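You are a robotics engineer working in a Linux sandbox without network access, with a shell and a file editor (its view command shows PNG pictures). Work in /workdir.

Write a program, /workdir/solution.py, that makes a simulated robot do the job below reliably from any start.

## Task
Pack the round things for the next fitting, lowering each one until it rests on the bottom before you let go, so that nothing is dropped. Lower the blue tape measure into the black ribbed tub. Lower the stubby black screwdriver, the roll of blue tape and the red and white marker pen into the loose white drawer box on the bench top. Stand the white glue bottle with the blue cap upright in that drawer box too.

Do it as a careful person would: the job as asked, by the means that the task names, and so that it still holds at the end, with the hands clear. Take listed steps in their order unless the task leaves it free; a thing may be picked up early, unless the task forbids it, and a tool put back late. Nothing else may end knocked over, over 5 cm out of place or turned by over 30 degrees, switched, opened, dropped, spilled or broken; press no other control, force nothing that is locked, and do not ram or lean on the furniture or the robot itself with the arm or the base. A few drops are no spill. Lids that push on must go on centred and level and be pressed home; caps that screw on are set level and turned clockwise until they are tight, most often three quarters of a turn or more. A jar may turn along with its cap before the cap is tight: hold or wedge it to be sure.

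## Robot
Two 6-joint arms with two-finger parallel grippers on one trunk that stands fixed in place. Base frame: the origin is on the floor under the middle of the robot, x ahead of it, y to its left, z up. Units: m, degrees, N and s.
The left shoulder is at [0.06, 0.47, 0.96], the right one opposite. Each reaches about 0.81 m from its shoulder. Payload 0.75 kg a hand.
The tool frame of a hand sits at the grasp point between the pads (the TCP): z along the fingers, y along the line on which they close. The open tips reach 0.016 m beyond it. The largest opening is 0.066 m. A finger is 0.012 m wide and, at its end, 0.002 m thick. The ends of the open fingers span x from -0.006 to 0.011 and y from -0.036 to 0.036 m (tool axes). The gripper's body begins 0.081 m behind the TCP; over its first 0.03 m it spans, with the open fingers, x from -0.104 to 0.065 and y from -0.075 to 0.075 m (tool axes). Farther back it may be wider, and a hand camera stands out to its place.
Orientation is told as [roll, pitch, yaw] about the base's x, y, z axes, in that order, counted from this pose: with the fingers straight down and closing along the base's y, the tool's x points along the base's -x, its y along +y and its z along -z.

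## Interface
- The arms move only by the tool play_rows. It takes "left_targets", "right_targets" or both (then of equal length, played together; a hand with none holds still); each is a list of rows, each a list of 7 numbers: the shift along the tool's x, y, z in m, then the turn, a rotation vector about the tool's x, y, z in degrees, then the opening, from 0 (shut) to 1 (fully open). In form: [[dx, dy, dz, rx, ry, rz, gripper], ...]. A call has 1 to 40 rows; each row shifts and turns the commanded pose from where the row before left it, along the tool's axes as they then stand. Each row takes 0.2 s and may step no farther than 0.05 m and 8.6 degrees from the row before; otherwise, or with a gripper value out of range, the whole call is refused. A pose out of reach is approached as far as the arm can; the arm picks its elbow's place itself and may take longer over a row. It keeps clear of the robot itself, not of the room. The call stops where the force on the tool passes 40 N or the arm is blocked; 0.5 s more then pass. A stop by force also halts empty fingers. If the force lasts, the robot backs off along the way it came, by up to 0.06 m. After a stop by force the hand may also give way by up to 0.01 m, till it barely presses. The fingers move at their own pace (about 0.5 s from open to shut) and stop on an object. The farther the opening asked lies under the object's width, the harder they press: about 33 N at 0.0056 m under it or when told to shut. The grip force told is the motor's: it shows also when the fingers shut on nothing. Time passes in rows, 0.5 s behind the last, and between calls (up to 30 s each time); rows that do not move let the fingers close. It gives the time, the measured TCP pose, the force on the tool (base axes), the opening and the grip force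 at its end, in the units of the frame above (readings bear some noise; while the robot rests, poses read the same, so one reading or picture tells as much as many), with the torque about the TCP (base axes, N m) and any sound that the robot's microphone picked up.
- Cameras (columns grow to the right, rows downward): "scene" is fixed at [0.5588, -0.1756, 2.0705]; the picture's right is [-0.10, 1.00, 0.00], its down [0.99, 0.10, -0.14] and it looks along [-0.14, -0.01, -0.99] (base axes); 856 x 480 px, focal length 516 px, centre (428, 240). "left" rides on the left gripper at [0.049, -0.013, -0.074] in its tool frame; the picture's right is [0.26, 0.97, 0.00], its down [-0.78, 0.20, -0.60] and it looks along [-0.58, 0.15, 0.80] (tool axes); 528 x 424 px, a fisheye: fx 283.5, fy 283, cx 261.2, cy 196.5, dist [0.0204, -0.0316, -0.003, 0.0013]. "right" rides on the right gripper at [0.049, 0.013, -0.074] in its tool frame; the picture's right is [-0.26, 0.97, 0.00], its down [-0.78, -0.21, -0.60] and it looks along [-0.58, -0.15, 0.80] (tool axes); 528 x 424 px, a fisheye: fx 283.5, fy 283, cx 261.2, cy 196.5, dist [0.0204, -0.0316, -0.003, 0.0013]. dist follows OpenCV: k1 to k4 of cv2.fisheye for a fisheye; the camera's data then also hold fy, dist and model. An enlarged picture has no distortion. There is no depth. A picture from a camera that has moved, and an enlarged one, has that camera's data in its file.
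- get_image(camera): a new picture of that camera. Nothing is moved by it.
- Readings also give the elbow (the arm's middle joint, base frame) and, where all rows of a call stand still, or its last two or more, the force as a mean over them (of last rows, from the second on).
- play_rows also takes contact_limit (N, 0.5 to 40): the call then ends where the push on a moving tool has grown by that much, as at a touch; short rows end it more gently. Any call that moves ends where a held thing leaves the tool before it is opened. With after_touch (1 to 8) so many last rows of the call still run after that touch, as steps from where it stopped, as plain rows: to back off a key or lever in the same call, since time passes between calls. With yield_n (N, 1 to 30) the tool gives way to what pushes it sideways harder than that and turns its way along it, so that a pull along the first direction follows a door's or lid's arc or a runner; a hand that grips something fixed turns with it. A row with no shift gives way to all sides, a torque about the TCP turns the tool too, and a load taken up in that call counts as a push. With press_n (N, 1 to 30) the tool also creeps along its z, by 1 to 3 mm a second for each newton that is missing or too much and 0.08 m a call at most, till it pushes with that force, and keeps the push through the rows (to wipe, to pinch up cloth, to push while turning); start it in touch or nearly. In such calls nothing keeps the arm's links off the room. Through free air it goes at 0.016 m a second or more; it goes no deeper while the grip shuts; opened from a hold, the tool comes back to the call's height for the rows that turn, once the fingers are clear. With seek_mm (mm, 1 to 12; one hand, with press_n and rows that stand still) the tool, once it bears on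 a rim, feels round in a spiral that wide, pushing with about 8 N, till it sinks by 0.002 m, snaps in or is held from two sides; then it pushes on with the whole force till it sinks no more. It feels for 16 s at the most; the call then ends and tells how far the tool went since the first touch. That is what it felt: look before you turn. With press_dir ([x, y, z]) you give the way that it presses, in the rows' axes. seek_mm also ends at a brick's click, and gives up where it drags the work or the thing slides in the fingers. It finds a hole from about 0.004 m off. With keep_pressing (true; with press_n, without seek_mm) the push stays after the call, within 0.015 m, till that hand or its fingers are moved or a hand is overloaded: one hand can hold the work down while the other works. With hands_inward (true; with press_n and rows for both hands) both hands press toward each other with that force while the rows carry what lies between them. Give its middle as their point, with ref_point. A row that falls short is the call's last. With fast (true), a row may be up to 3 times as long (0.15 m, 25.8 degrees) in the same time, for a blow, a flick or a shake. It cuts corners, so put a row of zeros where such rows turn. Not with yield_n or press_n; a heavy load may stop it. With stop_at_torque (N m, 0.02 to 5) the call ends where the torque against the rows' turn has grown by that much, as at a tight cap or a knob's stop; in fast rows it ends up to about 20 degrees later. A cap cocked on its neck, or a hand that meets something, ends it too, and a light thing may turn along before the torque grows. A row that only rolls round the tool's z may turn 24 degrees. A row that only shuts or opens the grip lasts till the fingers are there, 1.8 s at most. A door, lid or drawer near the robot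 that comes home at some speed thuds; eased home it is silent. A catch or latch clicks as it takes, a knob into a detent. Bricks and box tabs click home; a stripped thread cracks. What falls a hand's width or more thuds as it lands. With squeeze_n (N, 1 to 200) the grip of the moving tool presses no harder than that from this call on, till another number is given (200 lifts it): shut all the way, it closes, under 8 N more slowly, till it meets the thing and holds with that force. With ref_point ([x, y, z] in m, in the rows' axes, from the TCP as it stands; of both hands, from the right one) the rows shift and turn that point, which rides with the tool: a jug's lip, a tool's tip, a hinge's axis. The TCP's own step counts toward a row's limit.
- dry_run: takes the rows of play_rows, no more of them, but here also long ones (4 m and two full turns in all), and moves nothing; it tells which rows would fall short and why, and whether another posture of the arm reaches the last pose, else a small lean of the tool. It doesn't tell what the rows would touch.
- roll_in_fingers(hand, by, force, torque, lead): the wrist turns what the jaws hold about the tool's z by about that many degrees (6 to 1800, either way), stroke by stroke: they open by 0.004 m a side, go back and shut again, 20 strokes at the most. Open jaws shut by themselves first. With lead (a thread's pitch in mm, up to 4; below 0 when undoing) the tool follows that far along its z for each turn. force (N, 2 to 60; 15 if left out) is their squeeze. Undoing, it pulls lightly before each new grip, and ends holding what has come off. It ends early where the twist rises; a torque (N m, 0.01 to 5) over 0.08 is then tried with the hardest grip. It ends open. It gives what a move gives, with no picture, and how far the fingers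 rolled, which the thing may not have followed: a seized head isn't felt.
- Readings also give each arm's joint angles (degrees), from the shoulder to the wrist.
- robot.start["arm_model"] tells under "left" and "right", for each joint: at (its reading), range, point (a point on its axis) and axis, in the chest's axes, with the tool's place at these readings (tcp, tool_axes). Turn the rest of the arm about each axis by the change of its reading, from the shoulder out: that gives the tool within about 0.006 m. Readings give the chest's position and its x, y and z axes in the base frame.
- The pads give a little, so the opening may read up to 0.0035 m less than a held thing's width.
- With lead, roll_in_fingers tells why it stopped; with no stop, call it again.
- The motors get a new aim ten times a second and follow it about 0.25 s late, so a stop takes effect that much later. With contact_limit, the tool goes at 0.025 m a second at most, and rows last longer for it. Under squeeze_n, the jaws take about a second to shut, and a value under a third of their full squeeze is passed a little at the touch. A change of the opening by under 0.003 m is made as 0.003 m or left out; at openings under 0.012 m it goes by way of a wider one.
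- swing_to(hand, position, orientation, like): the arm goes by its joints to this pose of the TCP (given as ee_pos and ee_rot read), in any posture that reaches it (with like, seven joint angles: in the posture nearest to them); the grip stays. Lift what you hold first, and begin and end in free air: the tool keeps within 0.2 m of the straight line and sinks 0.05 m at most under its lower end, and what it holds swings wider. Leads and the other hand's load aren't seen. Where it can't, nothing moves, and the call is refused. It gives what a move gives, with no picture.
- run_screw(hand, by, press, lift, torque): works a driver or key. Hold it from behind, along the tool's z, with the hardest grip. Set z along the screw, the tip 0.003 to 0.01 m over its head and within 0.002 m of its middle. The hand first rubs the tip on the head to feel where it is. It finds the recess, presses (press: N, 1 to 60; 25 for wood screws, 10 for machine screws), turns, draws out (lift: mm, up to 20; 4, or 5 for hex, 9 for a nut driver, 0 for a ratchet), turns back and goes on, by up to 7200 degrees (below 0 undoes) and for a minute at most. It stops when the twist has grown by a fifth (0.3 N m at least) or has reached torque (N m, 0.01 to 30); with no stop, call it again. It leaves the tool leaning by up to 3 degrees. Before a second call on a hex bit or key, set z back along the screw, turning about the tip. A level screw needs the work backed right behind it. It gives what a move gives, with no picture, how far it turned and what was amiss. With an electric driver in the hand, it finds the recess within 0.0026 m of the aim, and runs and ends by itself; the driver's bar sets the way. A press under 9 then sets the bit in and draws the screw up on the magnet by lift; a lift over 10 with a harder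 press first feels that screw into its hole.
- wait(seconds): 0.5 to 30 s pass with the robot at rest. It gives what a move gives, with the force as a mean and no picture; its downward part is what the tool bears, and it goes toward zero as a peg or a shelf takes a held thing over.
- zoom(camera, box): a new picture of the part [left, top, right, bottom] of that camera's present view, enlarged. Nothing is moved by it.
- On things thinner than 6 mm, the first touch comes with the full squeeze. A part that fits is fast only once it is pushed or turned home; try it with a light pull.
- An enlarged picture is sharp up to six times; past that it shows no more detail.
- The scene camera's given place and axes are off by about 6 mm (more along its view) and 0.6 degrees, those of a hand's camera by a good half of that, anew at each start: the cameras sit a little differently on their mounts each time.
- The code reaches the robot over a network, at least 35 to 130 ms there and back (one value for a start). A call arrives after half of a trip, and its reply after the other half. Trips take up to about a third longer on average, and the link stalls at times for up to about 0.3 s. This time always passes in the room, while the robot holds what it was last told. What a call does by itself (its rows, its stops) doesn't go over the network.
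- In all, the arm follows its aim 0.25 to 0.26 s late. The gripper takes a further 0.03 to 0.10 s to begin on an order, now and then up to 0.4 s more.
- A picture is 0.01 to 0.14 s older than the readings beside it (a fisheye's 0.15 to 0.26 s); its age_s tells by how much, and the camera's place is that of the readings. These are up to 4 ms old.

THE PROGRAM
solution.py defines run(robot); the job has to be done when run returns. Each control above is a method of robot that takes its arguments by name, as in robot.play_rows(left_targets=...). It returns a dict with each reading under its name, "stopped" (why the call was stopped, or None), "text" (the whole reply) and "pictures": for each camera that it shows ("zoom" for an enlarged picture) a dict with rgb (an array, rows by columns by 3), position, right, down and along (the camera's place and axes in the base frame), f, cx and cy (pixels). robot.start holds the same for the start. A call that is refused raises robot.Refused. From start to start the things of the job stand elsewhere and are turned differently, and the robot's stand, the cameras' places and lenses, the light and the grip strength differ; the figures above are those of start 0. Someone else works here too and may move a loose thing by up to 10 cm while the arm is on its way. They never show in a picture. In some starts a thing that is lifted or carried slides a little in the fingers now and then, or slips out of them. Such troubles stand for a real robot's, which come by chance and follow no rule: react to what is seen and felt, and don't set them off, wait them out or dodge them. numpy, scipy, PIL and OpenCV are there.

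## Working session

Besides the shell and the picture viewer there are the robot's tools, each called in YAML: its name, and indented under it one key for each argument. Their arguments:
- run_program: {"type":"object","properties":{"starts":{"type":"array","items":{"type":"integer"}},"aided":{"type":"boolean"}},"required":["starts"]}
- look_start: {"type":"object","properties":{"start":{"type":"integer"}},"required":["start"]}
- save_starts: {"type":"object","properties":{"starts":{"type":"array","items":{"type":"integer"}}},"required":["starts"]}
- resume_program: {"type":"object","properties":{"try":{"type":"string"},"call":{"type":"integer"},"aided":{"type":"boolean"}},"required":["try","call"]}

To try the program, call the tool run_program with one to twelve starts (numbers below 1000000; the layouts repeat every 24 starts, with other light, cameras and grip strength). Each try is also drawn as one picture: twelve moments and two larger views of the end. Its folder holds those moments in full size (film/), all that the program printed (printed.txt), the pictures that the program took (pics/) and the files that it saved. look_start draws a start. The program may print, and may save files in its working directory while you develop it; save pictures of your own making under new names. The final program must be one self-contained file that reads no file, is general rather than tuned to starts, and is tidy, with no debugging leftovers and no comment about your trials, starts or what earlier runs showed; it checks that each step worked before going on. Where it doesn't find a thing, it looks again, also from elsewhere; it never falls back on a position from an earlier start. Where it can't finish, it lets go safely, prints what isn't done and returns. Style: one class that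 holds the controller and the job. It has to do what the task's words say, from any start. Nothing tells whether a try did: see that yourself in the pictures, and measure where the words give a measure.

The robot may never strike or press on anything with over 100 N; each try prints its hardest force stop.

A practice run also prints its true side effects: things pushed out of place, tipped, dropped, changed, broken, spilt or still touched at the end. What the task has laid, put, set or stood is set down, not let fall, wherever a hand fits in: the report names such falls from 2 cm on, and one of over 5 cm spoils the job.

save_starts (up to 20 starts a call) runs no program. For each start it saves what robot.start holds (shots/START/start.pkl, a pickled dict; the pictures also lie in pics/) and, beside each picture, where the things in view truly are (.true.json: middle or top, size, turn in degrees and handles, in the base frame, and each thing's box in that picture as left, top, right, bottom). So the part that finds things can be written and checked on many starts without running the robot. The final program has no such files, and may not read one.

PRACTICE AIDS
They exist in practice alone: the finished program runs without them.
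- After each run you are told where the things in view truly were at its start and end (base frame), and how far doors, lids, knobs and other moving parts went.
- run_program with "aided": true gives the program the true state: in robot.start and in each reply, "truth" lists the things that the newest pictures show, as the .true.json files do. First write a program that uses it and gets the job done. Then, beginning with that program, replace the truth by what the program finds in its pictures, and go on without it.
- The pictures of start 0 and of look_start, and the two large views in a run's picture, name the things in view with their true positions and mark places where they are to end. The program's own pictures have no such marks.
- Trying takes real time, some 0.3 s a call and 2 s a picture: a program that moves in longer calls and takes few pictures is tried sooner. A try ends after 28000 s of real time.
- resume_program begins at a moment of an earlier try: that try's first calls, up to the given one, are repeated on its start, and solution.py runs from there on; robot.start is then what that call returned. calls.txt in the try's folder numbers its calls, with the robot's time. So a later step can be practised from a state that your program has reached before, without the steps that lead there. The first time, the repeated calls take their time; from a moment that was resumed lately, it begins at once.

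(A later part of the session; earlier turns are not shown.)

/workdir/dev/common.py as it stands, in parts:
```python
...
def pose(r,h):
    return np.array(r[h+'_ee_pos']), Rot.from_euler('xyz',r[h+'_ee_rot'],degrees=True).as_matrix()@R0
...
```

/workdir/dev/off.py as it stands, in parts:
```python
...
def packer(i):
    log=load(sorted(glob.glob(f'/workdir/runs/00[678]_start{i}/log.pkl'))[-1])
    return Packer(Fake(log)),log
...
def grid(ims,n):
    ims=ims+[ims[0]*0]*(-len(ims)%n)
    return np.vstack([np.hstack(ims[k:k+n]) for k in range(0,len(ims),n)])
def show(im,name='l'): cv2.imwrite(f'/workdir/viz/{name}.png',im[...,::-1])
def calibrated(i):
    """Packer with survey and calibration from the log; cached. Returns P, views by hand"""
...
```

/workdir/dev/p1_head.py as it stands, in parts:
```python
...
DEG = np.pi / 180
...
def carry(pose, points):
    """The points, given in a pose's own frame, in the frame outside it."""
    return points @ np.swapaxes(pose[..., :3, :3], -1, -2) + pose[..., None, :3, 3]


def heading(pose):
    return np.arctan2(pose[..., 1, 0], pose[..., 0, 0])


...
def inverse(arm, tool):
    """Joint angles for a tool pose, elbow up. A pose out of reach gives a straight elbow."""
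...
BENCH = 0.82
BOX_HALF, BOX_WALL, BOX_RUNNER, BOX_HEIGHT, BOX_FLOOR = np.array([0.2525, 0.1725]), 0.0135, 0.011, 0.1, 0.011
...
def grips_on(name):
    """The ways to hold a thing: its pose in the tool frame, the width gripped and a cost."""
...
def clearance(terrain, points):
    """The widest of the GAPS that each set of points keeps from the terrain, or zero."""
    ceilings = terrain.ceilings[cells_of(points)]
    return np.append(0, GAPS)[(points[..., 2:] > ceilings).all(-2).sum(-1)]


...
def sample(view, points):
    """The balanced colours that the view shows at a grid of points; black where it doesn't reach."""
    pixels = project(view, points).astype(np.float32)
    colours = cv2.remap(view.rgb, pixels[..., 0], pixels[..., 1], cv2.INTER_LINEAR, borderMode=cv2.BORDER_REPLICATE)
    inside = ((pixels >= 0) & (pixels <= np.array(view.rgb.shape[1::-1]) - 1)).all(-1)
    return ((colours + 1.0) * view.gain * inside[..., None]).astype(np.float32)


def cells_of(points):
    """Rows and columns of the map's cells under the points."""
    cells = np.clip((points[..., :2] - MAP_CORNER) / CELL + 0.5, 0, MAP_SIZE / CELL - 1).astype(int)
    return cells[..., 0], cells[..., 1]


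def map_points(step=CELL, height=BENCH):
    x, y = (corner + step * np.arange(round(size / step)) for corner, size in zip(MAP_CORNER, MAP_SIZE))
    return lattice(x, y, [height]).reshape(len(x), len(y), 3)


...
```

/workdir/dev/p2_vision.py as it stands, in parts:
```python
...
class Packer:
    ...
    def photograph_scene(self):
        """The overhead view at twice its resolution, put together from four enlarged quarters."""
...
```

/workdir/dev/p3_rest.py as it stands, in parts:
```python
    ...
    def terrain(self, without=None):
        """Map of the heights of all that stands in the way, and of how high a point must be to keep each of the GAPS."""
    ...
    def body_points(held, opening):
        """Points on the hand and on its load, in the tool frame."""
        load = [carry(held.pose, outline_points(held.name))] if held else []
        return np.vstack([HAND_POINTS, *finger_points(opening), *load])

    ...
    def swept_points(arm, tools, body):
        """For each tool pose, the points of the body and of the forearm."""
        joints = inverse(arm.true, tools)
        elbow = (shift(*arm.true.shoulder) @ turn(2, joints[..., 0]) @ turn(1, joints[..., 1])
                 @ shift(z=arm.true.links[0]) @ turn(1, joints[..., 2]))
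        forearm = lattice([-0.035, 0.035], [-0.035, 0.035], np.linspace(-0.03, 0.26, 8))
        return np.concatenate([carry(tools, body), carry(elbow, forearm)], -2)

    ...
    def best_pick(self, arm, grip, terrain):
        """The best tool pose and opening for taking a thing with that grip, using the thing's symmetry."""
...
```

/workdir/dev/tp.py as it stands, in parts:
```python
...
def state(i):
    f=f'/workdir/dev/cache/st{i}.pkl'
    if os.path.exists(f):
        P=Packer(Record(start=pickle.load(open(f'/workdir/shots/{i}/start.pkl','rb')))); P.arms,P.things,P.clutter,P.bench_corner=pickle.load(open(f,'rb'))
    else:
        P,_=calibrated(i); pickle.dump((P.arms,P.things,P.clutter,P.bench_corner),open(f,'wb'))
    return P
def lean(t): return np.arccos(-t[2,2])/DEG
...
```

```bash
cd /workdir; head -c 29000 dev/p3_rest.py
```

```text
    def has_moved(self, name, view):
        """Whether the view shows bare ground where the thing is believed to be."""
        shape, thing = SHAPES[name], self.things[name]
        near = self.close_up(view, carry(thing.pose, outline_points(name)).mean(0), 0.14)
        canvas = render(near, shape, thing.pose)
        canvas[cv2.erode((canvas > 0).astype(np.uint8), np.ones((5, 5), np.uint8)) == 0] = 0
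        counts, agreement = tally(near, shape, canvas)
        return counts[:, WOOD][agreement[:, WOOD] == -1].sum() > 0.12 * counts[:, WOOD:].sum() + 40

    def check_scene(self, arm, name):
        """Makes sure that all is still where it was surveyed; the named thing or container is seen from close by."""
        overhead = view_of(self.robot.get_image(camera="scene")["pictures"]["scene"])
        overhead.gain = self.scene.gain
        moved = [other for other in self.things if other in SHAPES and self.has_moved(other, overhead)]
        box = self.things["box"]
        self.find_box(overhead)
        corners = lattice([-1, 1], [-1, 1], [0]) * [*BOX_HALF, 0]
        before, now = carry(box.pose, corners), carry(self.things["box"].pose, corners)
        if np.linalg.norm(before[:, None] - now, axis=-1).min(1).max() > 0.008:
            moved.append("box")
        self.things["box"] = box
        view = self.photograph_from(arm)
        self.refine_calibration(arm, view)
        if name in SHAPES and self.has_moved(name, view):
            moved.append(name)
        if moved:
            raise RuntimeError(f"the {moved[0]} is no longer where it was")

    # ---- calibrating

    def calibrate(self, arm):
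        """Learns where the hand truly is, from pictures of the bench top taken in different postures."""
        side, views = SIDE[arm.hand], []
        for x, y, z, yaw, lean in LOOKOUTS:
            self.travel(arm, shift(x, side * y, z) @ pointing_down(side * yaw * DEG, lean * DEG), FULL_OPENING)
            views.append(self.photograph_from(arm))
        gain = np.median([view.gain for view in views], 0)
        for view in views:
            view.gain = gain
        arm.tip_pixels = self.find_tips(arm, views)
        for search in (55, 25, 6):
            for view in views:
                view.pose = self.camera_pose(arm, view.joints)
            arm.sightings = [sighting for view in views if (sighting := self.match_grain(view, search))]
            misfit = self.fit_arm(arm)
        if len(arm.sightings) < 3 or misfit > 0.0015:
            raise RuntimeError(f"the {arm.hand} hand's pictures don't match the bench top")
        arm.gain = gain

    def refine_calibration(self, arm, view):
        sighting = self.match_grain(view, 6)
        if sighting:
            arm.sightings.append(sighting)
            self.fit_arm(arm)
            view.pose = self.camera_pose(arm, view.joints)

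    @staticmethod
    def find_tips(arm, views):
        """Pixels of the two fingertips: the corners of what stays dark in all the views."""
        brightest = np.max([cv2.GaussianBlur(view.rgb, (0, 0), 0.8).max(2) for view in views], 0)
        camera, tips = Record(**{**vars(views[0]), "pose": arm.mount}), []
        for corner in TIP_CORNERS:
            expected, beyond = project(camera, np.array([corner, corner + [0.001, -0.03 * corner[1], 0.001]]))
            left, top = (expected - 40).astype(int)
            window = brightest[top:top + 100, left:left + 80]
            dark = (window < np.percentile(window, [5, 70]).mean()).astype(np.uint8)
            _, regions, sizes, _ = cv2.connectedComponentsWithStats(dark)
            finger = np.argwhere(regions == 1 + np.argmax(sizes[1:, cv2.CC_STAT_AREA]))[:, ::-1] + [left, top]
            tips.append(finger[np.argsort(finger @ (beyond - expected))[-3:]].mean(0))
        return Record(camera=camera, pixels=np.array(tips))

    def match_grain(self, view, search):
        """Rays of a hand camera, and the points of the bench top at which their patches of wood grain are found."""
        eye, half = view.pose[:3, 3], 28 if search > 10 else 18
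        reach = int(min(0.35, 1.6 * (eye[2] - BENCH)) * 1000)
        border = half + search
        middle = ((eye[:2] - MAP_CORNER) * 1000).astype(int)
        low, high = np.maximum(middle - reach, 0), np.minimum(middle + reach, self.bench_grain.shape)
        points = map_points(0.001)[low[0]:high[0], low[1]:high[1]]
        seen, wood = grain(sample(view, points))
        known = np.pad(self.bench_grain, border)[low[0]:, low[1]:]
        believed, found = [], []
        for i, j in itertools.product(*(range(half, size - half, half) for size in seen.shape)):
            patch = np.s_[i - half:i + half, j - half:j + half]
            if wood[patch].mean() > 0.6:
                scores = cv2.matchTemplate(known[i:i + 2 * border, j:j + 2 * border], seen[patch], cv2.TM_CCORR_NORMED)
                _, top, _, (column, row) = cv2.minMaxLoc(scores)
                if top > 0.2 and 0 < min(row, column) and max(row, column) < 2 * search:
                    slopes = scores[row - 1:row + 2, column], scores[row, column - 1:column + 2]
                    fraction = [(a - c) / (2 * (a - 2 * b + c) - 1e-9) for a, b, c in slopes]
                    believed.append(points[i, j])
                    found.append(points[i, j, :2] + (np.array([row, column]) + fraction - search) / 1000)
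        if len(found) < 20:
            return None
        believed, found = np.array(believed), np.array(found)
        agree = cv2.findHomography(believed[:, :2], found, cv2.RANSAC, 0.003 if search > 10 else 0.0012)[1].ravel() > 0
        if agree.sum() < max(20, 0.4 * len(agree)):
            return None
        return Record(joints=view.joints, rays=(believed[agree] - eye) @ view.pose[:3, :3], points=found[agree])

    def fit_arm(self, arm):
        """Fits the errors of joints, camera mount, shoulder and scale to all sightings; gives the typical misfit."""
        spread = np.array([0.02, 0.01, 0.01, 0.05, 0.05, 0.05] + [0.005] * 3 + [0.006] * 3 + [0.015, 0.015, 0.002, 0.007])

        def adopt(errors):
            arm.errors, e = errors, errors * spread
            arm.offsets = e[:6]
            eye = arm.mount[:3, 3]
            arm.mount_error = pose_from(eye + e[6:9], Rotation.from_rotvec(e[9:12]).as_matrix()) @ shift(*-eye)
            arm.true = Record(shoulder=arm.read.shoulder + e[12:15], links=arm.read.links * (1 + e[15]))

        def misses():
            cameras = self.camera_pose(arm, np.reshape([sighting.joints for sighting in arm.sightings], (-1, 6)))
            for camera, sighting in zip(cameras, arm.sightings):
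                rays = sighting.rays @ camera[:3, :3].T
                yield (camera[:2, 3] + rays[:, :2] * (BENCH - camera[2, 3]) / rays[:, 2:] - sighting.points).ravel()

        def residuals(errors):
            adopt(errors)
            arm.tip_pixels.camera.pose = arm.mount_error @ arm.mount
            tips = project(arm.tip_pixels.camera, TIP_CORNERS) - arm.tip_pixels.pixels
            bench = [2 * np.arcsinh(miss / 0.001) / np.sqrt(len(miss)) * 3 for miss in misses()]
            return np.concatenate([errors, np.arcsinh(tips.ravel() / 2) * 2, *bench])

        adopt(least_squares(residuals, arm.errors).x)
        return np.median([np.median(np.abs(miss)) for miss in misses()] or [np.inf])

    # ---- moving

    def read_tool(self, hand):
        """The tool's pose as the motors read it."""
        rotation = Rotation.from_euler("xyz", self.reading[f"{hand}_ee_rot"], degrees=True).as_matrix()
        return pose_from(self.reading[f"{hand}_ee_pos"], rotation) @ pointing_down()

    def joints(self, arm):
        return inverse(arm.read, self.read_tool(arm.hand))

    def tool(self, arm):
        """The tool's true pose."""
        return forward(arm.true, self.joints(arm) + arm.offsets)

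    def play(self, arm, commands, openings, **options):
        """Sends the hand through the commanded poses, one a row."""
        steps = np.linalg.inv(np.concatenate([[arm.command], commands[:-1]])) @ commands
        rows = np.column_stack([steps[:, :3, 3], Rotation.from_matrix(steps[:, :3, :3]).as_rotvec(degrees=True),
                                np.broadcast_to(openings, len(steps)) / FULL_OPENING])
        for first in range(0, len(rows), 40):
            try:
                self.reading = self.robot.play_rows(**{f"{arm.hand}_targets": rows[first:first + 40].tolist()}, **options)
            except self.robot.Refused as refusal:
                raise RuntimeError(f"a move was refused: {refusal}") from None
            arm.command = commands[first:first + 40][-1]
            if self.reading["stopped"]:
                arm.command = self.read_tool(arm.hand)
                raise RuntimeError(self.reading["stopped"])

    def follow(self, arm, tools, pace, free=True):
        """Moves through true tool poses by at most pace a row, leading each joint by its lag in that direction."""
        path = inverse(arm.true, tools) - arm.offsets
        before = self.joints(arm)
        lead, commands = inverse(arm.read, arm.command) - before, [inverse(arm.read, arm.command)]
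        for joints, step in zip(path, np.diff(path, axis=0, prepend=[before])):
            lag = np.where(step > 0, arm.lag[1], arm.lag[0])
            lead = lead + np.clip(lag - lead, -10 * np.abs(step), 10 * np.abs(step))
            commands.append(joints + lead)
        poses = forward(arm.read, commands)
        turns = Rotation.from_matrix((np.linalg.inv(poses[:-1]) @ poses[1:])[:, :3, :3]).magnitude()
        rows = np.maximum(np.linalg.norm(np.diff(poses[:, :3, 3], axis=0), axis=1) / pace, turns / (7 * DEG))
        progress = np.concatenate([[0], np.cumsum(rows + 1e-6)])
        ticks = np.linspace(0, progress[-1], int(progress[-1]) + 2)[1:].tolist() + [progress[-1]]
        rows = np.stack([np.interp(ticks, progress, angles) for angles in np.transpose(commands)], 1)
        self.play(arm, forward(arm.read, rows), arm.opening)
        if free:
            now = self.joints(arm)
            travelled = now - np.vstack([before, path])[max(0, len(path) - 4)]
            for direction, moved in enumerate([travelled < -0.25 * DEG, travelled > 0.25 * DEG]):
                arm.lag[direction, moved] = np.clip(commands[-1] - now, -4 * DEG, 2 * DEG)[moved]
        self.check_hold(arm)

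    def move(self, arm, goal, pace, tolerance=None):
        """Goes the direct way to a true tool pose; with a tolerance, corrects until the hand is that close to it."""
        for _ in range(6):
            path = sweep(arm.true, self.tool(arm), goal)
            self.follow(arm, path[1:], pace)
            miss = np.linalg.inv(path[-1]) @ self.tool(arm)
            askew = Rotation.from_matrix(miss[:3, :3]).magnitude()
            if tolerance is None or max(np.linalg.norm(miss[:3, 3]), 0.08 * askew) < tolerance:
                return
            pace = min(pace, SLOW)
        if np.linalg.norm(miss[:3, 3]) > 3 * tolerance:
            raise RuntimeError(f"the {arm.hand} hand doesn't get to its place")

    def travel(self, arm, goal, opening=None):
        """Goes up, across and down to a pose, at the lowest height that clears everything."""
        start, terrain, options = self.tool(arm), self.terrain(), []
        body = self.body_points(arm.held, max(opening or 0, self.reading[f"{arm.hand}_width"]))
        for height in np.arange(0.88, 1.19, 0.015):
            up, over = (shift(z=max(height - pose[2, 3], 0)) @ pose for pose in (start, goal))
            across = sweep(arm.true, up, over)
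            joints = inverse(arm.true, across)
            overreach = np.maximum(JOINT_LOW - joints, joints - JOINT_HIGH).max()
            gap = clearance(terrain, self.swept_points(arm, across, body)).min()
            options.append((max(0.03 - gap, 0) + max(overreach - 4 * DEG, 0) * 0.1, gap, up, over))
            if options[-1][0] == 0:
                break
        _, gap, up, over = min(options, key=lambda option: option[0])
        if gap < 0.008:
            raise RuntimeError(f"there is no clear way for the {arm.hand} hand")
        if up[2, 3] > start[2, 3] + 0.003:
            self.move(arm, up, MODERATE)
        arm.opening = opening or arm.opening
        self.move(arm, over, FAST)
        if over[2, 3] > goal[2, 3] + 0.003:
            self.move(arm, goal, MODERATE)

    def park(self, arm):
        """Withdraws the hand from the bench, out of the overhead camera's way; a held thing stays upright."""
        azimuth = -SIDE[arm.hand] * 65 * DEG
        attitude = pointing_down()
        if arm.held:
            attitude = SHAPES[arm.held.name].rests[0] @ np.linalg.inv(arm.held.pose)
            attitude = turn(2, np.pi - heading(attitude)) @ pose_from([0, 0, 0], attitude[:3, :3])
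        goal = shift(*arm.true.shoulder) @ turn(2, azimuth) @ shift(0.245, 0, 0.38) @ attitude @ shift(z=arm.true.links[2])
        if np.linalg.norm((goal - self.tool(arm))[:3, 3]) > 0.05:
            self.travel(arm, goal)

    def set_opening(self, arm, opening, rows=3, **options):
        openings = np.linspace(self.reading[f"{arm.hand}_width"], opening, rows + 1)[1:].clip(0, FULL_OPENING)
        arm.opening = opening
        self.play(arm, np.array([arm.command] * (rows + 2)), np.append(openings, [opening] * 2), **options)

    def check_hold(self, arm):
        if arm.held and self.reading[f"{arm.hand}_width"] < 0.5 * arm.held.width:
            name, arm.held = arm.held.name, None
            raise RuntimeError(f"the {name} has slipped out of the fingers")

    # ---- planning

    def terrain(self, without=None):
        """Map of the heights of all that stands in the way, and of how high a point must be to keep each of the GAPS."""
        points = map_points()
        x, y = points[..., 0], points[..., 1]
        layers = [(x < PLATFORM_FRONT) * PLATFORM_TOP, self.clutter * (BENCH + CLUTTER_HEIGHT),
                  (carry(np.linalg.inv(self.bench_corner), points)[..., 1] > WALL_GAP) * 3.0]
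        layers += [(np.hypot(x - arm.true.shoulder[0], y - arm.true.shoulder[1]) < 0.085) * 1.0 for arm in self.arms.values()]
        for name, thing in self.things.items():
            local = carry(np.linalg.inv(thing.pose), points)[..., :2]
            if name == "box":
                within = (np.abs(local) < BOX_HALF + [BOX_RUNNER, 0]).all(-1)
                layers.append((within & (self.depth_in_box(points) < 0)) * (BENCH + BOX_HEIGHT))
            elif name == "tub":
                radius = np.linalg.norm(local, axis=-1)
                wall = BENCH + np.interp(radius, [TUB_INNER, TUB_RIM], [TUB_FLOOR, TUB_HEIGHT])
                layers.append((radius > TUB_INNER) * (radius < TUB_RADIUS) * wall)
            elif name != without:
                for *_, part in SHAPES[name].parts:
                    part = carry(thing.pose, part)
                    layers.append(np.zeros(x.shape))
                    fill(layers[-1], (part[:, 1::-1] - MAP_CORNER[::-1]) / CELL, part[:, 2].max())
        heights = np.max(layers, 0).astype(np.float32)
        return Record(heights=heights, ceilings=np.dstack([cv2.dilate(heights, disc(gap)) + gap for gap in GAPS]))

    @staticmethod
    def body_points(held, opening):
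        """Points on the hand and on its load, in the tool frame."""
        load = [carry(held.pose, outline_points(held.name))] if held else []
        return np.vstack([HAND_POINTS, *finger_points(opening), *load])

    @staticmethod
    def swept_points(arm, tools, body):
        """For each tool pose, the points of the body and of the forearm."""
        joints = inverse(arm.true, tools)
        elbow = (shift(*arm.true.shoulder) @ turn(2, joints[..., 0]) @ turn(1, joints[..., 1])
                 @ shift(z=arm.true.links[0]) @ turn(1, joints[..., 2]))
        forearm = lattice([-0.035, 0.035], [-0.035, 0.035], np.linspace(-0.03, 0.26, 8))
        return np.concatenate([carry(tools, body), carry(elbow, forearm)], -2)

    def reach_costs(self, arm, tools, body, hover, terrain):
        """What it costs to come straight down to each tool pose, in comfort of the joints and in room for the body."""
        joints = inverse(arm.true, tools)
        costs = crowding(np.minimum(joints - JOINT_LOW, JOINT_HIGH - joints), 0, JOINT_COMFORT).sum(1)
        gaps = np.full(len(tools), GAPS[-1])
        for height in (0, hover / 2, hover):
            alive = np.flatnonzero(np.isfinite(costs) & (gaps > GAPS[0]))
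            for batch in np.array_split(alive, len(alive) // 500 + 1):
                poses = lean_into_reach(arm.true, shift(z=height) @ tools[batch])
                joints = inverse(arm.true, poses)
                possible = ((joints >= JOINT_LOW) & (joints <= JOINT_HIGH)).all(1)
                gaps[batch] = np.minimum(gaps[batch], possible * clearance(terrain, self.swept_points(arm, poses, body)))
        return costs + 2 * crowding(gaps, GAPS[1], 0.022)

    def best_pick(self, arm, grip, terrain):
        """The best tool pose and opening for taking a thing with that grip, using the thing's symmetry."""
        thing, spins = self.things[grip.name], np.array([0] if grip.name == "tape measure" else [0, -10, 10, -20, 20])
        poses, costs = thing.pose @ turn(0, spins * DEG), (spins / 14) ** 2
        if SHAPES[grip.name].round:
            poses, costs = thing.pose @ turn(2, np.arange(36) * 10 * DEG), np.zeros(36)
        options = []
        for play, extra in ((0.022, 0), (0.014, 0.6)):
            opening = min(grip.width + play, FULL_OPENING)
            tools = poses @ np.linalg.inv(grip.pose)
            too_low = np.maximum(thing.support + 0.002 - carry(tools, np.vstack(finger_points(opening)))[..., 2].min(1), 0)
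            tools = shift(z=too_low) @ tools
            total = costs + extra + self.reach_costs(arm, tools, self.body_points(None, opening), HOVER["pick"], terrain)
            total += crowding(carry(tools, HAND_POINTS)[..., 2].min(1) - thing.support, 0.008, 0.015) + too_low / 0.005
            total[(too_low > 0.008) | (np.abs(tools[:, 2, 1]) > 0.4)] = np.inf
            index = total.argmin()
            options.append(Record(cost=total[index], tool=tools[index], opening=opening, grip=grip))
        return min(options, key=lambda option: option.cost)

    def resting_places(self, name, destination, terrain):
        """Poses in which the thing could be left in the tub, in the box or on the bench, and their costs."""
        if destination == "tub":
            places = carry(self.things["tub"].pose, lattice([-0.005, 0, 0.005], [-0.005, 0, 0.005], [TUB_FLOOR]))
        elif destination == "box":
            places = carry(self.things["box"].pose, lattice(np.arange(-18, 19) * 0.012, np.arange(-11, 12) * 0.012, [BOX_FLOOR]))
        else:
            places = lattice(np.arange(0.24, 0.56, 0.015), np.arange(-0.45, 0.5, 0.015), [BENCH])
            places = places[(self.bench_margin(places) > 0.04) & (self.depth_in_box(places) < 0)]
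            places = places[np.linalg.norm((places - self.things["tub"].pose[:3, 3])[:, :2], axis=1) > TUB_RADIUS]
        poses = (shift(*places.T)[:, None] @ turn(2, np.arange(24) * 15 * DEG) @ SHAPES[name].rests[0]).reshape(-1, 4, 4)
        room = cv2.distanceTransform((terrain.heights == 0).astype(np.uint8), cv2.DIST_L2, 5) * CELL
        gaps = room[cells_of(carry(poses, outline_points(name)))].min(1)
        least, ample = {"tub": (0.002, 0.012), "box": (0.01, 0.03), "bench": (0.015, 0.05)}[destination]
        costs = 2 * crowding(gaps, least, ample)
        return poses[np.isfinite(costs)], costs[np.isfinite(costs)]

    def place_costs(self, arm, grip, poses, destination, terrain):
        """What it costs to set a thing that is held with that grip down at each of the poses."""
        body = self.body_points(grip, self.let_go_opening(grip))
        return self.reach_costs(arm, poses @ np.linalg.inv(grip.pose), body, HOVER[destination], terrain)

    @staticmethod
    def let_go_opening(grip):
        return min(grip.width + 0.014, FULL_OPENING)

    def ways_to_pack(self, name):
        """The thing's resting poses in its container, and for each arm and grip the pick and the cost of each pose."""
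        terrain = self.terrain(without=name)
        poses, room = self.resting_places(name, JOB[name], terrain)
        ways = []
        for arm in self.arms.values():
            for grip in grips_on(name):
                pick = self.best_pick(arm, grip, terrain)
                costs = grip.cost + room + self.place_costs(arm, grip, poses, JOB[name], terrain)
                ways.append(Record(arm=arm, grip=grip, pick=pick, costs=costs))
        return poses, ways

    def spread_of_ways(self, name):
        """The cheapest ways to pack a thing, well spread over its container: costs, poses and lowest points of each."""
        poses, ways = self.ways_to_pack(name)
        costs = np.array([way.costs + min(way.pick.cost, 2 * RELAY_COST) for way in ways])
        order = np.argsort(costs.min(0))[:np.isfinite(costs.min(0)).sum()]
        bins = np.column_stack([poses[order, :2, 3] // 0.024, heading(poses[order]) // (60 * DEG)])
        chosen = order[np.sort(np.unique(bins, axis=0, return_index=True)[1])][:120]
        points = np.zeros((len(chosen), 90, 3))
        for row, index in enumerate(chosen):
            grip = ways[costs[:, index].argmin()].grip
            body = carry(poses[index] @ np.linalg.inv(grip.pose), self.body_points(grip, self.let_go_opening(grip)))
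            points[row] = body[np.argsort(body[:, 2])[:180:2]]
        return Record(name=name, costs=costs.min(0)[chosen], poses=poses[chosen], points=points)

    def hindrance(self, name, poses):
        """For each resting pose of a thing, the least that the next two things for the same container will cost."""
        names = list(JOB)
        later = [other for other in names[names.index(name) + 1:]
                 if JOB[other] == JOB[name] and other in self.things and not self.is_packed(other)]
        later = [spread for spread in map(self.spread_of_ways, later[:2]) if len(spread.costs)]
        if not later or not len(poses):
            return np.zeros(len(poses))
        costs = [spread.costs + 2 * crowding(gaps_to(name, poses, spread.points), 0.012, 0.028) for spread in later]
        if len(later) == 2:
            clashes = 2 * crowding(gaps_to(later[0].name, later[0].poses, later[1].points), 0.012, 0.028)
            costs[0] += np.transpose([np.minimum((costs[1] + clash).min(1), 15) for clash in clashes])
        return np.minimum(costs[0].min(1), 30)

    def plan(self, name):
        """A move that packs the thing, or else one that lays it where it can be taken anew and packed."""
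        poses, ways = self.ways_to_pack(name)
        useful = np.isfinite([way.costs for way in ways]).any(0)
        if not useful.any():
            raise RuntimeError(f"there is no room within reach for the {name}")
        hindrance = np.zeros(len(poses))
        hindrance[useful] = self.hindrance(name, poses[useful])
        for way in ways:
            index = np.argmin(way.costs + hindrance)
            way.pose, way.destination, way.onward = poses[index], JOB[name], way.costs[index] + hindrance[index]
            way.cost = way.pick.cost + way.onward
        best = min(ways, key=lambda way: way.cost)
        penalty = RELAY_COST * (1 + self.relays[name])
        promising = [way for way in ways if way.onward + penalty < best.cost]
        if promising:
            relay = self.plan_relay(name, [way for way in ways if np.isfinite(way.pick.cost)], promising)
            best = relay if relay and relay.cost + penalty < best.cost else best
        if np.isinf(best.cost):
            raise RuntimeError(f"the {name} can't be reached")
        return best

    def plan_relay(self, name, first_ways, second_ways):
        """The best move, by one of the first ways, to a spot on the bench from which one of the second ways goes on."""
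        terrain = self.terrain(without=name)
        poses, room = self.resting_places(name, "bench", terrain)
        onward = room + np.min([way.onward + self.reach_costs(
            way.arm, poses @ np.linalg.inv(way.grip.pose), self.body_points(None, way.pick.opening), HOVER["pick"], terrain)
            for way in sorted(second_ways, key=lambda way: way.onward)[:8]], 0)
        order = np.argsort(onward)[:min(np.isfinite(onward).sum(), 3000)]
        moves = []
        for way in first_ways if len(order) else []:
            costs = way.pick.cost + way.grip.cost + onward[order] + self.place_costs(way.arm, way.grip, poses[order], "bench", terrain)
            moves.append(Record(arm=way.arm, pick=way.pick, pose=poses[order[costs.argmin()]], destination="bench", cost=costs.min()))
        return min(moves, key=lambda move: move.cost, default=None)

    # ---- handling

    def pick_up(self, arm, pick):
        name = pick.held.name
        self.travel(arm, pick.tool @ shift(z=-HOVER), pick.opening)
        self.check_scene(arm, name)
        self.move(arm, pick.tool @ shift(z=-HOVER), MODERATE, 0.004)
        self.move(arm, pick.tool @ shift(z=-0.02), SLOW, 0.003)
        self.move(arm, pick.tool, CREEP, 0.0015)
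        try:
            if self.has_moved(name, self.photograph_from(arm)):
                raise RuntimeError(f"the {name} is no longer where it was")
            self.set_opening(arm, 0, rows=5, squeeze_n=SHAPES[name].squeeze)
            if abs(self.reading[f"{arm.hand}_width"] - pick.held.width) > 0.007:
                raise RuntimeError(f"the fingers haven't closed on the {name} as they should")
        except RuntimeError:
            self.set_opening(arm, pick.opening)
            self.move(arm, pick.tool @ shift(z=-HOVER), SLOW)
            raise
        thing_pose = pick.tool @ pick.held.pose
        arm.held = Record(name=name, pose=np.linalg.inv(self.tool(arm)) @ thing_pose, width=pick.held.width)
        arm.held.pose[1, 3] = pick.held.pose[1, 3]
        arm.held.planned = pick.held.pose
        del self.things[name]
        self.move(arm, shift(z=0.03) @ pick.tool, SLOW)

    def put_down(self, arm, pose, destination):
        """Takes the held thing over its resting place, lowers it until it rests, lets go and draws back."""
        held = arm.held
        goal = pose @ np.linalg.inv(held.planned)
        goal[:3, 3] += pose[:3, 3] - (goal @ held.pose)[:3, 3]
        above = {"tub": 0.1, "box": 0.125, "bench": 0.05}[destination]
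        self.travel(arm, shift(z=above) @ goal)
        self.check_scene(arm, destination)
        self.move(arm, shift(z=above) @ goal, MODERATE, 0.004)
        self.move(arm, shift(z=above / 2 + 0.01) @ goal, SLOW, 0.003)
        self.move(arm, shift(z=0.02) @ goal, SLOW, 0.002)
        self.lower_until_resting(arm, goal)
        arm.held = None
        self.set_opening(arm, self.let_go_opening(held), rows=4)
        self.move(arm, shift(z=0.04) @ goal, CREEP)
        self.move(arm, shift(z=above) @ goal, MODERATE)

    def lower_until_resting(self, arm, goal):
        """Steps down until the hand no longer follows, then takes the pressure off."""
        height = self.tool(arm)[2, 3]
        aim, lead = height, inverse(arm.read, arm.command) - self.joints(arm)
        while True:
            aim -= 0.005 if aim > goal[2, 3] + 0.008 else 0.0025
            joints = inverse(arm.true, lean_into_reach(arm.true, (shift(z=aim - goal[2, 3]) @ goal)[None]))[0]
            self.play(arm, forward(arm.read, [joints - arm.offsets + lead] * 2), arm.opening)
            self.check_hold(arm)
            previous, height = height, self.tool(arm)[2, 3]
            early = height > goal[2, 3] + 0.003
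            if previous - height < 0.001 and height - aim > (0.009 if early else 0.004):
                break
            if height < goal[2, 3] - 0.012:
                raise RuntimeError(f"the {arm.held.name} doesn't come to rest")
        self.play(arm, np.array([shift(z=height - aim) @ arm.command] * 2), arm.opening)

    # ---- the job

    def is_packed(self, name):
        thing = self.things.get(name)
        if thing is None:
            return False
        if JOB[name] == "tub":
            return "tub" in self.things and np.linalg.norm((thing.pose - self.things["tub"].pose)[:2, 3]) < 0.035
        return thing.support > BENCH and (name != "glue bottle" or thing.way == 0)

    def step(self):
        for arm in self.arms.values():
            self.park(arm)
        self.survey()
        for arm in self.arms.values():
            if arm.gain is None:
                self.calibrate(arm)
                self.park(arm)
                return False
        for name in JOB:
            if name in self.done:
                continue
            if name not in self.things:
                raise RuntimeError(f"the {name} can't be seen")
            plan = self.plan(name)
            self.pick_up(plan.arm, plan.pick)
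            self.put_down(plan.arm, plan.place.pose, plan.destination)
            if plan.destination != "benc
```

```bash
cd /workdir; tail -c 1500 dev/p3_rest.py; echo ------; cat dev/off.py dev/tp.py dev/tp2.py dev/rec.py dev/tail_collect.py dev/tv.py; ls runs | head -50; cat shots/5/pics/*.true.json | head -c 3000
```

```text
rm.command] * 2), arm.opening)

    # ---- the job

    def is_packed(self, name):
        thing = self.things.get(name)
        if thing is None:
            return False
        if JOB[name] == "tub":
            return "tub" in self.things and np.linalg.norm((thing.pose - self.things["tub"].pose)[:2, 3]) < 0.035
        return thing.support > BENCH and (name != "glue bottle" or thing.way == 0)

    def step(self):
        for arm in self.arms.values():
            self.park(arm)
        self.survey()
        for arm in self.arms.values():
            if arm.gain is None:
                self.calibrate(arm)
                self.park(arm)
                return False
        for name in JOB:
            if name in self.done:
                continue
            if name not in self.things:
                raise RuntimeError(f"the {name} can't be seen")
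            plan = self.plan(name)
            self.pick_up(plan.arm, plan.pick)
            self.put_down(plan.arm, plan.place.pose, plan.destination)
            if plan.destination != "bench":
                self.done.add(name)
            return False
        return True

    def run(self):
        self.done = set()
        for _ in range(14):
            try:
                if self.step():
                    return
            except RuntimeError as trouble:
                print(trouble)
                if any(arm.held for arm in self.arms.values()):
                    return


def run(robot):
    Packer(robot).run()
------
"""offline helpers"""
import sys,pickle,json,time,glob,os
sys.path.insert(0,'/workdir/dev')
from rec import load
SRC=''.join(open('/workdir/dev/'+f).read() for f in ('p1_head.py','p2_vision.py','p3_rest.py'))
exec(compile(SRC,'/workdir/dev/_all.py','exec')); open('/workdir/dev/_all.py','w').write(SRC)
NM={'box':'drawer box','tub':'ribbed tub','tape measure':'tape measure','screwdriver':'stubby screwdriver','tape roll':'masking tape','marker':'marker pen','glue bottle':'glue bottle'}
PAL=np.array([[255,0,255],[200,150,90],[255,255,255],[0,0,0],[0,0,255],[255,0,0]],np.uint8)
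class Fake:
    def __init__(s,log):
        s.start=log[0][2]; s.z=[r for n,k,r in log if n=='zoom']; s.i=0
    def zoom(s,**k):
        s.i+=1; return s.z[(s.i-1)%len(s.z)]
def truth(i):
    return {t['name']:t for c in('left','right','scene') for t in json.load(open(f'/workdir/shots/{i}/pics/000_{c}.true.json'))['things']}
def packer(i):
    log=load(sorted(glob.glob(f'/workdir/runs/00[678]_start{i}/log.pkl'))[-1])
    return Packer(Fake(log)),log
def overlay(P,name,view=None,rad=0.1,zoom=2):
    view=view or P.scene; th=P.things[name]
    c=carry(th.pose,outline_points(name)).mean(0)
    return over_at(P,view,c,rad,zoom,name,th.pose)
def over_at(P,view,c,rad,zoom,name=None,pose=None):
    near=P.close_up(view,c,rad,name and DARK in SHAPES[name].key[0]); size=int(rad*1000); eye=view.pose[:3,3]
    down,right=(np.mgrid[:2*size,:2*size]-size)/near.focal
    rays=np.stack([right,down,np.ones_like(down)],-1)@near.pose[:3,:3].T
    rgb=np.clip(sample(view,eye+rays),0,255).astype(np.uint8); L=PAL[near.labels]
    out=[]
    for im in (rgb,L):
        im=cv2.resize(im,None,fx=zoom,fy=zoom,interpolation=cv2.INTER_NEAREST)
        if name:
            for *_,pts in SHAPES[name].parts:
                h=cv2.convexHull(np.round((project(near,carry(pose,pts))+.5)*zoom-.5).astype(np.int32)); cv2.polylines(im,[h],True,(0,255,0),1)
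        out.append(im)
    return out
def grid(ims,n):
    ims=ims+[ims[0]*0]*(-len(ims)%n)
    return np.vstack([np.hstack(ims[k:k+n]) for k in range(0,len(ims),n)])
def show(im,name='l'): cv2.imwrite(f'/workdir/viz/{name}.png',im[...,::-1])
def calibrated(i):
    """Packer with survey and calibration from the log; cached. Returns P, views by hand"""
    P,log=packer(i); P.survey(); views={}
    f=f'/workdir/dev/cache/cal{i}.pkl'
    imgs={h:[r for n,k,r in log if n=='get_image' and k['camera']==h] for h in SIDE}
    for h,arm in P.arms.items():
        it=iter(imgs[h]); P.robot.get_image=lambda camera: next(it)
    if os.path.exists(f): P.arms=pickle.load(open(f,'rb'))
    else:
        tr=P.travel; P.travel=lambda *a,**k:None
        for h,arm in P.arms.items():
            it=iter(imgs[h]); P.robot.get_image=lambda camera: next(it); P.calibrate(arm)
        del P.travel; os.makedirs('/workdir/dev/cache',exist_ok=True); pickle.dump(P.arms,open(f,'wb'))
    for h,arm in P.arms.items():
        it=iter(imgs[h]); P.robot.get_image=lambda camera: next(it)
        views[h]=[P.photograph_from(arm) for _ in imgs[h]]
    return P,views
def to_scene(P,T):
    ns=[n for n in ('box','tape roll','marker','glue bottle','screwdriver') if n in P.things and np.linalg.norm(P.things[n].pose[:2,3]-T[NM[n]]['centre'][:2])<0.04]
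    A=np.array([P.things[n].pose[:2,3] for n in ns]); B=np.array([T[NM[n]]['centre'][:2] for n in ns])
    M,_=cv2.estimateAffinePartial2D(B,A,method=cv2.LMEDS)
    return lambda n: shift(*(M@[*T[NM[n]]['centre'][:2],1]),BENCH)@turn(2,T[NM[n]]['yaw']*DEG+np.arctan2(M[1,0],M[0,0]))
from off import *
def state(i):
    f=f'/workdir/dev/cache/st{i}.pkl'
    if os.path.exists(f):
        P=Packer(Record(start=pickle.load(open(f'/workdir/shots/{i}/start.pkl','rb')))); P.arms,P.things,P.clutter,P.bench_corner=pickle.load(open(f,'rb'))
    else:
        P,_=calibrated(i); pickle.dump((P.arms,P.things,P.clutter,P.bench_corner),open(f,'wb'))
    return P
def lean(t): return np.arccos(-t[2,2])/DEG
def sim(P,verbose=True):
    s=''; t=time.time(); ok=True
    for name in JOB:
        for k in range(3):
            try: p=P.plan(name)
            except RuntimeError as e: s+=f'| {name[:6]} FAIL'; ok=False; break
            ter=P.terrain(without=name); g=p.pick.grip; tool=p.pose@np.linalg.inv(g.pose)
            gp=clearance(ter,P.swept_points(p.arm,p.pick.tool,P.body_points(None,p.pick.opening))); gl=clearance(ter,P.swept_points(p.arm,tool,P.body_points(g,P.let_go_opening(g))))
            s+=f"|{name[:6:5] if k==0 else '>'} {p.arm.hand[0]} l{lean(p.pick.tool):.0f} g{gp*1e3:.0f},{gl*1e3:.0f} e{inverse(p.arm.true,p.pick.tool)[2]/DEG:.0f},{inverse(p.arm.true,tool)[2]/DEG:.0f} "
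            P.things[name]=Record(name=name,pose=p.pose,way=0,support=p.pose[2,3]-SHAPES[name].rests[0][2,3])
            if p.destination!='bench': break
            P.relays[name]+=1
    return ok,s+f'{time.time()-t:.0f}s'
if __name__=='__main__':
  for i in (list(map(int,sys.argv[1:])) or range(24)):
    print(f'{i:2d}',sim(state(i))[1],flush=True)
from off import *
from tp import state,lean
def dbg(i,target,hand,dest=None):
    P=state(i)
    for name in JOB:
        if name==target: break
        for k in range(3):
            try: p=P.plan(name)
            except RuntimeError: break
            P.things[name]=Record(name=name,pose=p.place.pose,way=0,support=p.place.pose[2,3]-SHAPES[name].rests[0][2,3])
            if p.destination!='bench': break
    arm=P.arms[hand]; poses,costs=P.resting_places(arm,name,dest or JOB[name])
    print(i,name,hand,len(poses),{n[:6]:np.round(t.pose[:2,3],2).tolist() for n,t in P.things.items()})
    s=''
    for g in P.grips(name,0):
        pk=P.best_pick(arm,name,g); held=Record(name=name,pose=np.linalg.inv(g.tool),width=g.width); pl=P.best_place(arm,held,poses,costs)
        t=SHAPES[name].rests[0]@g.tool
        s+=f"[{'+' if t[1,1]>0 else '-'}{np.arcsin(t[0,2]*t[1,1])/DEG:.0f} {pk.cost if pk else np.inf:.1f} {pl.cost if pl else np.inf:.1f}]"
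    print(s)
for a in [(0,'marker','left'),(1,'marker','left'),(3,'marker','left'),(13,'marker','left'),(17,'marker','left'),(19,'marker','left'),(5,'tape measure','right'),(10,'tape measure','right'),(15,'tape measure','right'),(6,'screwdriver','right','bench'),(12,'screwdriver','right','bench'),(18,'screwdriver','right','bench')]: dbg(*a)
import pickle, time, traceback
class Rec:
    """dev only: proxy that logs calls and replies"""
    def __init__(s, robot):
        s._r=robot; s.start=robot.start; s.Refused=robot.Refused; s.log=[('start',{},robot.start)]
    def __getattr__(s,n):
        f=getattr(s._r,n)
        def g(**kw):
            r=f(**kw); s.log.append((n,kw,r)); return r
        return g
    def save(s):
        import cv2
        out=[]
        for n,kw,r in s.log:
            r=dict(r)
            if r.get('pictures'):
                r['pictures']={c:{**p,'rgb':cv2.imencode('.png',p['rgb'])[1]} for c,p in r['pictures'].items()}
            out.append((n,kw,r))
        pickle.dump(out,open('log.pkl','wb'))
def load(path):
    import cv2
    out=pickle.load(open(path,'rb'))
    for n,kw,r in out:
        for p in (r.get('pictures') or {}).values():
            p['rgb']=cv2.imdecode(p['rgb'],1)
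    return out


def run(robot):
    import sys, traceback, time
    sys.path.insert(0,'/workdir/dev')
    from rec import Rec
    R=Rec(robot); P=Packer(R)
    try:
        for arm in P.arms.values(): P.park(arm)
        t=time.process_time(); P.survey(); print('survey',round(time.process_time()-t,1),[n for n in ['box',*SHAPES] if n not in P.things])
        for arm in P.arms.values():
            t=time.process_time()
            try:
                P.calibrate(arm)
                print(arm.hand,len(arm.sightings),round(time.process_time()-t,1),np.round(arm.offsets/DEG,1))
            except RuntimeError as e: print(e)
            P.park(arm)
    except Exception: traceback.print_exc(file=sys.stdout)
    R.save()
from off import *
for i in (list(map(int,sys.argv[1:])) or range(24)):
    P,log=packer(i); T=truth(i); t=time.time(); P.survey(); t=time.time()-t
    s=f'{i:2d} {t:.0f}s'
    A=np.array([P.things[n].pose[:2,3] for n in NM if n in P.things]); B=np.array([T[NM[n]]['centre'][:2] for n in NM if n in P.things])
    M,_=cv2.estimateAffinePartial2D(A,B,method=cv2.LMEDS)
    for n in NM:
        if n not in P.things: s+=f'| {n[:6]} ---- '; continue
        th=P.things[n]; e=(M@[*th.pose[:2,3],1]-T[NM[n]]['centre'][:2])*1e3
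        dy=(heading(th.pose)/DEG-T[NM[n]]['yaw']+90)%180-90
        other=max([c.quality for c in P.candidates if c.name==n and (c.way!=th.way or np.linalg.norm((c.pose-th.pose)[:3,3])>0.02)],default=0)
        s+=f"|{e[0]:2.0f},{e[1]:2.0f}"+(f",{dy:2.0f}" if n in('marker','screwdriver','tape measure') else '')+f" q{th.quality*100:.0f}{'L' if getattr(th,'way',0) else ''}/{other*100:2.0f} "
    print(s.replace('-0',' 0'))
003_start0
004_start0
004_start10
004_start9
005_start8
006_start0
006_start1
007_start10
007_start11
007_start12
007_start13
007_start2
007_start3
007_start4
007_start5
007_start6
007_start7
007_start8
007_start9
008_start14
008_start15
008_start16
008_start17
008_start18
008_start19
008_start20
008_start21
008_start22
008_start23
{"time_s": 0.0, "things": [{"name": "tape measure", "centre": [0.581, -0.267, 0.853], "size": [0.072, 0.032, 0.067], "yaw": 3.0, "tilt": 1, "foot_top_z": [0.82, 0.887]}, {"name": "ribbed tub", "centre": [0.371, -0.153, 0.855], "size": [0.134, 0.131, 0.071], "yaw": 3.0, "tilt": 0, "foot_top_z": [0.82, 0.891], "box": [-4, 10, 111, 141]}, {"name": "stubby screwdriver", "centre": [0.44, -0.371, 0.836], "size": [0.095, 0.036, 0.033], "yaw": 172.0, "tilt": 0, "foot_top_z": [0.82, 0.853], "handles": [[0.466, -0.375, 0.836]], "box": [-29, 59, 0, 118]}, {"name": "drawer box", "centre": [0.65, 0.05, 0.87], "size": [0.523, 0.345, 0.1], "yaw": -90.0, "tilt": 0, "foot_top_z": [0.82, 0.92], "box": [24, 109, 325, 345]}, {"name": "masking tape", "centre": [0.371, 0.205, 0.832], "size": [0.112, 0.112, 0.025], "yaw": -117.0, "tilt": 0, "foot_top_z": [0.82, 0.845], "box": [255, 109, 337, 188]}, {"name": "marker pen", "centre": [0.356, 0.031, 0.829], "size": [0.135, 0.02, 0.018], "yaw": 0.0, "tilt": 0, "foot_top_z": [0.82, 0.838], "box": [166, 44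, 203, 142]}, {"name": "glue bottle", "centre": [0.454, 0.424, 0.902], "size": [0.056, 0.056, 0.164], "yaw": -169.0, "tilt": 0, "foot_top_z": [0.82, 0.984], "box": [387, 229, 413, 277]}, {"name": "glue bottle cap", "centre": [0.454, 0.424, 0.976], "size": [0.019, 0.019, 0.028], "yaw": -169.0, "tilt": 0, "foot_top_z": [0.962, 0.99]}]}{"time_s": 0.0, "things": [{"name": "tape measure", "centre": [0.581, -0.267, 0.853], "size": [0.072, 0.032, 0.067], "yaw": 3.0, "tilt": 1, "foot_top_z": [0.82, 0.887]}, {"name": "ribbed tub", "centre": [0.371, -0.153, 0.855], "size": [0.134, 0.131, 0.071], "yaw": 3.0, "tilt": 0, "foot_top_z": [0.82, 0.891], "box": [522, 28, 565, 112]}, {"name": "stubby screwdriver", "centre": [0.44, -0.371, 0.836], "size": [0.095, 0.036, 0.033], "yaw": 172.0, "tilt": 0, "foot_top_z": [0.82, 0.853], "handles": [[0.466, -0.375, 0.836]], "box": [470, 76, 502, 142]}, {"name": "drawer box", "centre": [0.65, 0.05, 0.87], "size": [0.523, 0.345, 0.1], "yaw": -90.0, "tilt": 0, "foot_top_z": [0.82, 0.92], "box": [496, 86, 569, 282]}, {"name": "masking tape", "centre": [0.371, 0.205, 0.832], "size": [0.112, 0.112, 0.025], "yaw": -117.0, "tilt": 0, "foot_top_z": [0.82, 0.845]}, {"name": "marker pen", "centre": [0.356, 0.031, 0.829], "size": [0.135, 0.02, 0.018], "yaw": 0.0, "tilt": 0, "foot_top_z": [0.82, 0.838]}, {"name": "glue bottle", "centre": [0.454, 0.424, 0.902], "size": [0.056, 0.056, 0.164], "yaw": -169.0, "tilt": 0, "foot_top_z": [0.82, 0.984]}, {"name": "glue bottle cap", "centre": [0.454, 0.424, 0.976], "size": [0.019, 0.019, 0.028], "yaw": -169.0, "tilt": 0, "foot_top_z": [0.962, 0.99]}]}{"time_s": 0.0, "things": [{"name": "tape measure", "centre": [0.581, -0.267, 0.853], "size": [0.072, 0.032, 0.067], "yaw": 3.0, "tilt": 1, "foot_top_z": [0.82, 0.887], "box":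 [401, 339, 435, 370]}, {"name": "ribbed tub", "centre": [0.371, -0.153, 0.855], "size": [0.134, 0.131, 0.071], "yaw": 3.0, "tilt": 0, "foot_top_z": [0.82
```

View /workdir/start0/pics/000_scene.png

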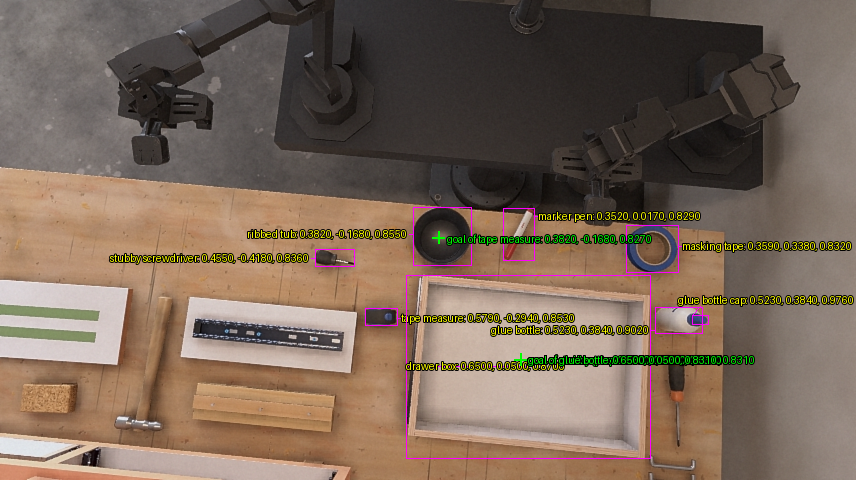

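```bash
cd /workdir/dev; cat > t5.py <<'E'
from off import *
from tp import state,lean
i=int(sys.argv[1]); name=sys.argv[2]
P=state(i); ter=P.terrain(without=name); th=P.things[name]
print(np.round(th.pose[:3,3],3),heading(th.pose)/DEG)
for arm in P.arms.values():
  if np.linalg.norm(arm.true.shoulder[:2]-th.pose[:2,3])>0.7: continue
  for g in grips_on(name):
    tool=th.pose@np.linalg.inv(g.pose); j=inverse(arm.true,tool)
    pts=P.swept_points(arm,tool,P.body_points(None,g.width+.014))
    d=pts[:,2]-ter.ceilings[cells_of(pts)][:,1]
    print(arm.hand,round(lean(tool)),np.round(j/DEG),clearance(ter,pts),np.round(pts[d.argmin()],3),d.argmin(),round(P.best_pick(arm,g,ter).cost,1))
h=np.clip((ter.heights-BENCH)/0.15*255,0,255).astype(np.uint8)
im=np.clip(sample(packer(i)[0].photograph_scene(),map_points()),0,255).astype(np.uint8)
show(np.vstack([im[:400],np.dstack([h]*3)[:400]]))
E
python t5.py 5 'tape measure'
```

```text
[ 0.584 -0.266  0.82 ] 3.1249999999999996
right 0 [21. 59. 42. -0. 80. 18.] 0.0 [ 0.607 -0.215  0.911] 238 inf
right 14 [23. 48. 62. -6. 57. 22.] 0.004 [ 0.569 -0.214  0.92 ] 246 inf
right 14 [ 20.  80.   0.   4. 113.  18.] 0.0 [ 0.617 -0.214  0.905] 238 inf
right 28 [ 25.  42.  77. -17.  36.  33.] 0.0 [ 0.527 -0.205  0.924] 37 inf
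right 28 [ 18.  83.   0.   9. 124.  18.] 0.0 [ 0.625 -0.214  0.895] 238 inf
right 40 [ 26.  39.  87. -43.  22.  59.] 0.0 [ 0.516 -0.205  0.911] 37 inf
right 0 [  21.   57.   44.    0.   79. -162.] 0.0 [ 0.607 -0.215  0.911] 182 inf
right 14 [  20.   80.    0.    4.  113. -162.] 0.0 [ 0.617 -0.214  0.905] 182 inf
right 14 [  23.   48.   63.   -6.   56. -158.] 0.004 [ 0.569 -0.214  0.92 ] 186 inf
right 28 [  19.   82.    0.    9.  124. -161.] 0.0 [ 0.625 -0.214  0.895] 182 inf
right 28 [  25.   41.   78.  -17.   36. -147.] 0.0 [ 0.526 -0.192  0.924] 0 inf
right 40 [  18.   85.    0.   13.  134. -160.] 0.0 [ 0.629 -0.214  0.884] 182 inf
```

View /workdir/viz/l.png

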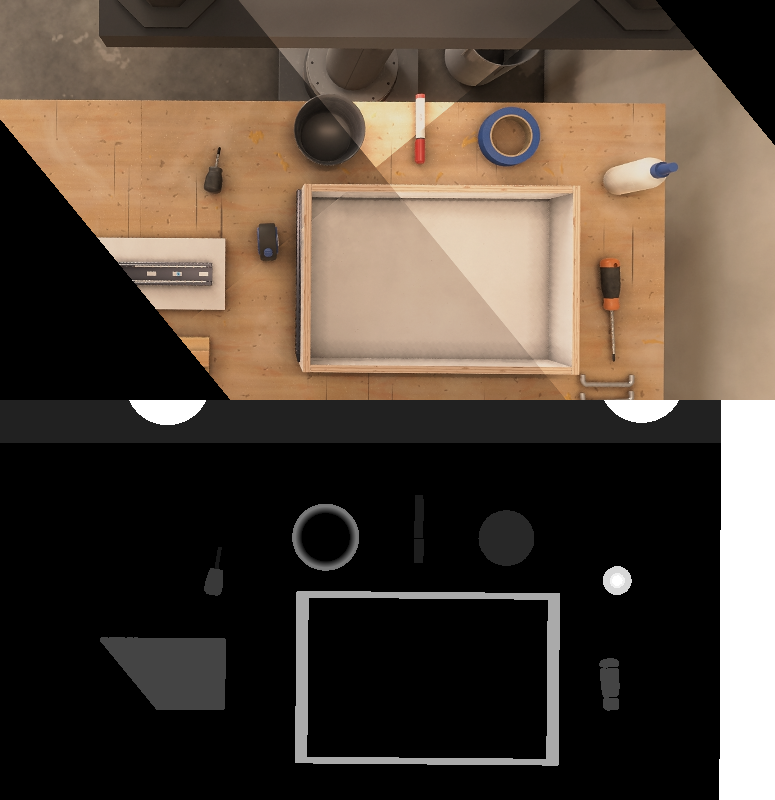

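```bash
cd /workdir/dev; cat > t6.py <<'E'
from off import *
ims=[]
for i in (5,10):
    P,V=calibrated(i); b=P.things['box'].pose
    # side of the box facing -y
    s=-1 if (b[:3,0]@[0,1,0])>0 else 1
    for v in V['right'][:3]:
        u,z=np.meshgrid(np.arange(-.2,.2,.001),np.arange(.13,-.03,-.001))
        pts=carry(b,np.stack([u*0+s*(BOX_HALF[0]+.011),u,z],-1))
        im=np.clip(sample(v,pts),0,255).astype(np.uint8)
        for k in (30,55,80,105,130): im[k,::8]=(0,255,0)
        ims.append(im)
show(cv2.resize(grid(ims,3),None,fx=1.2,fy=1.2))
E
python t6.py
```

```text
(no output)
```

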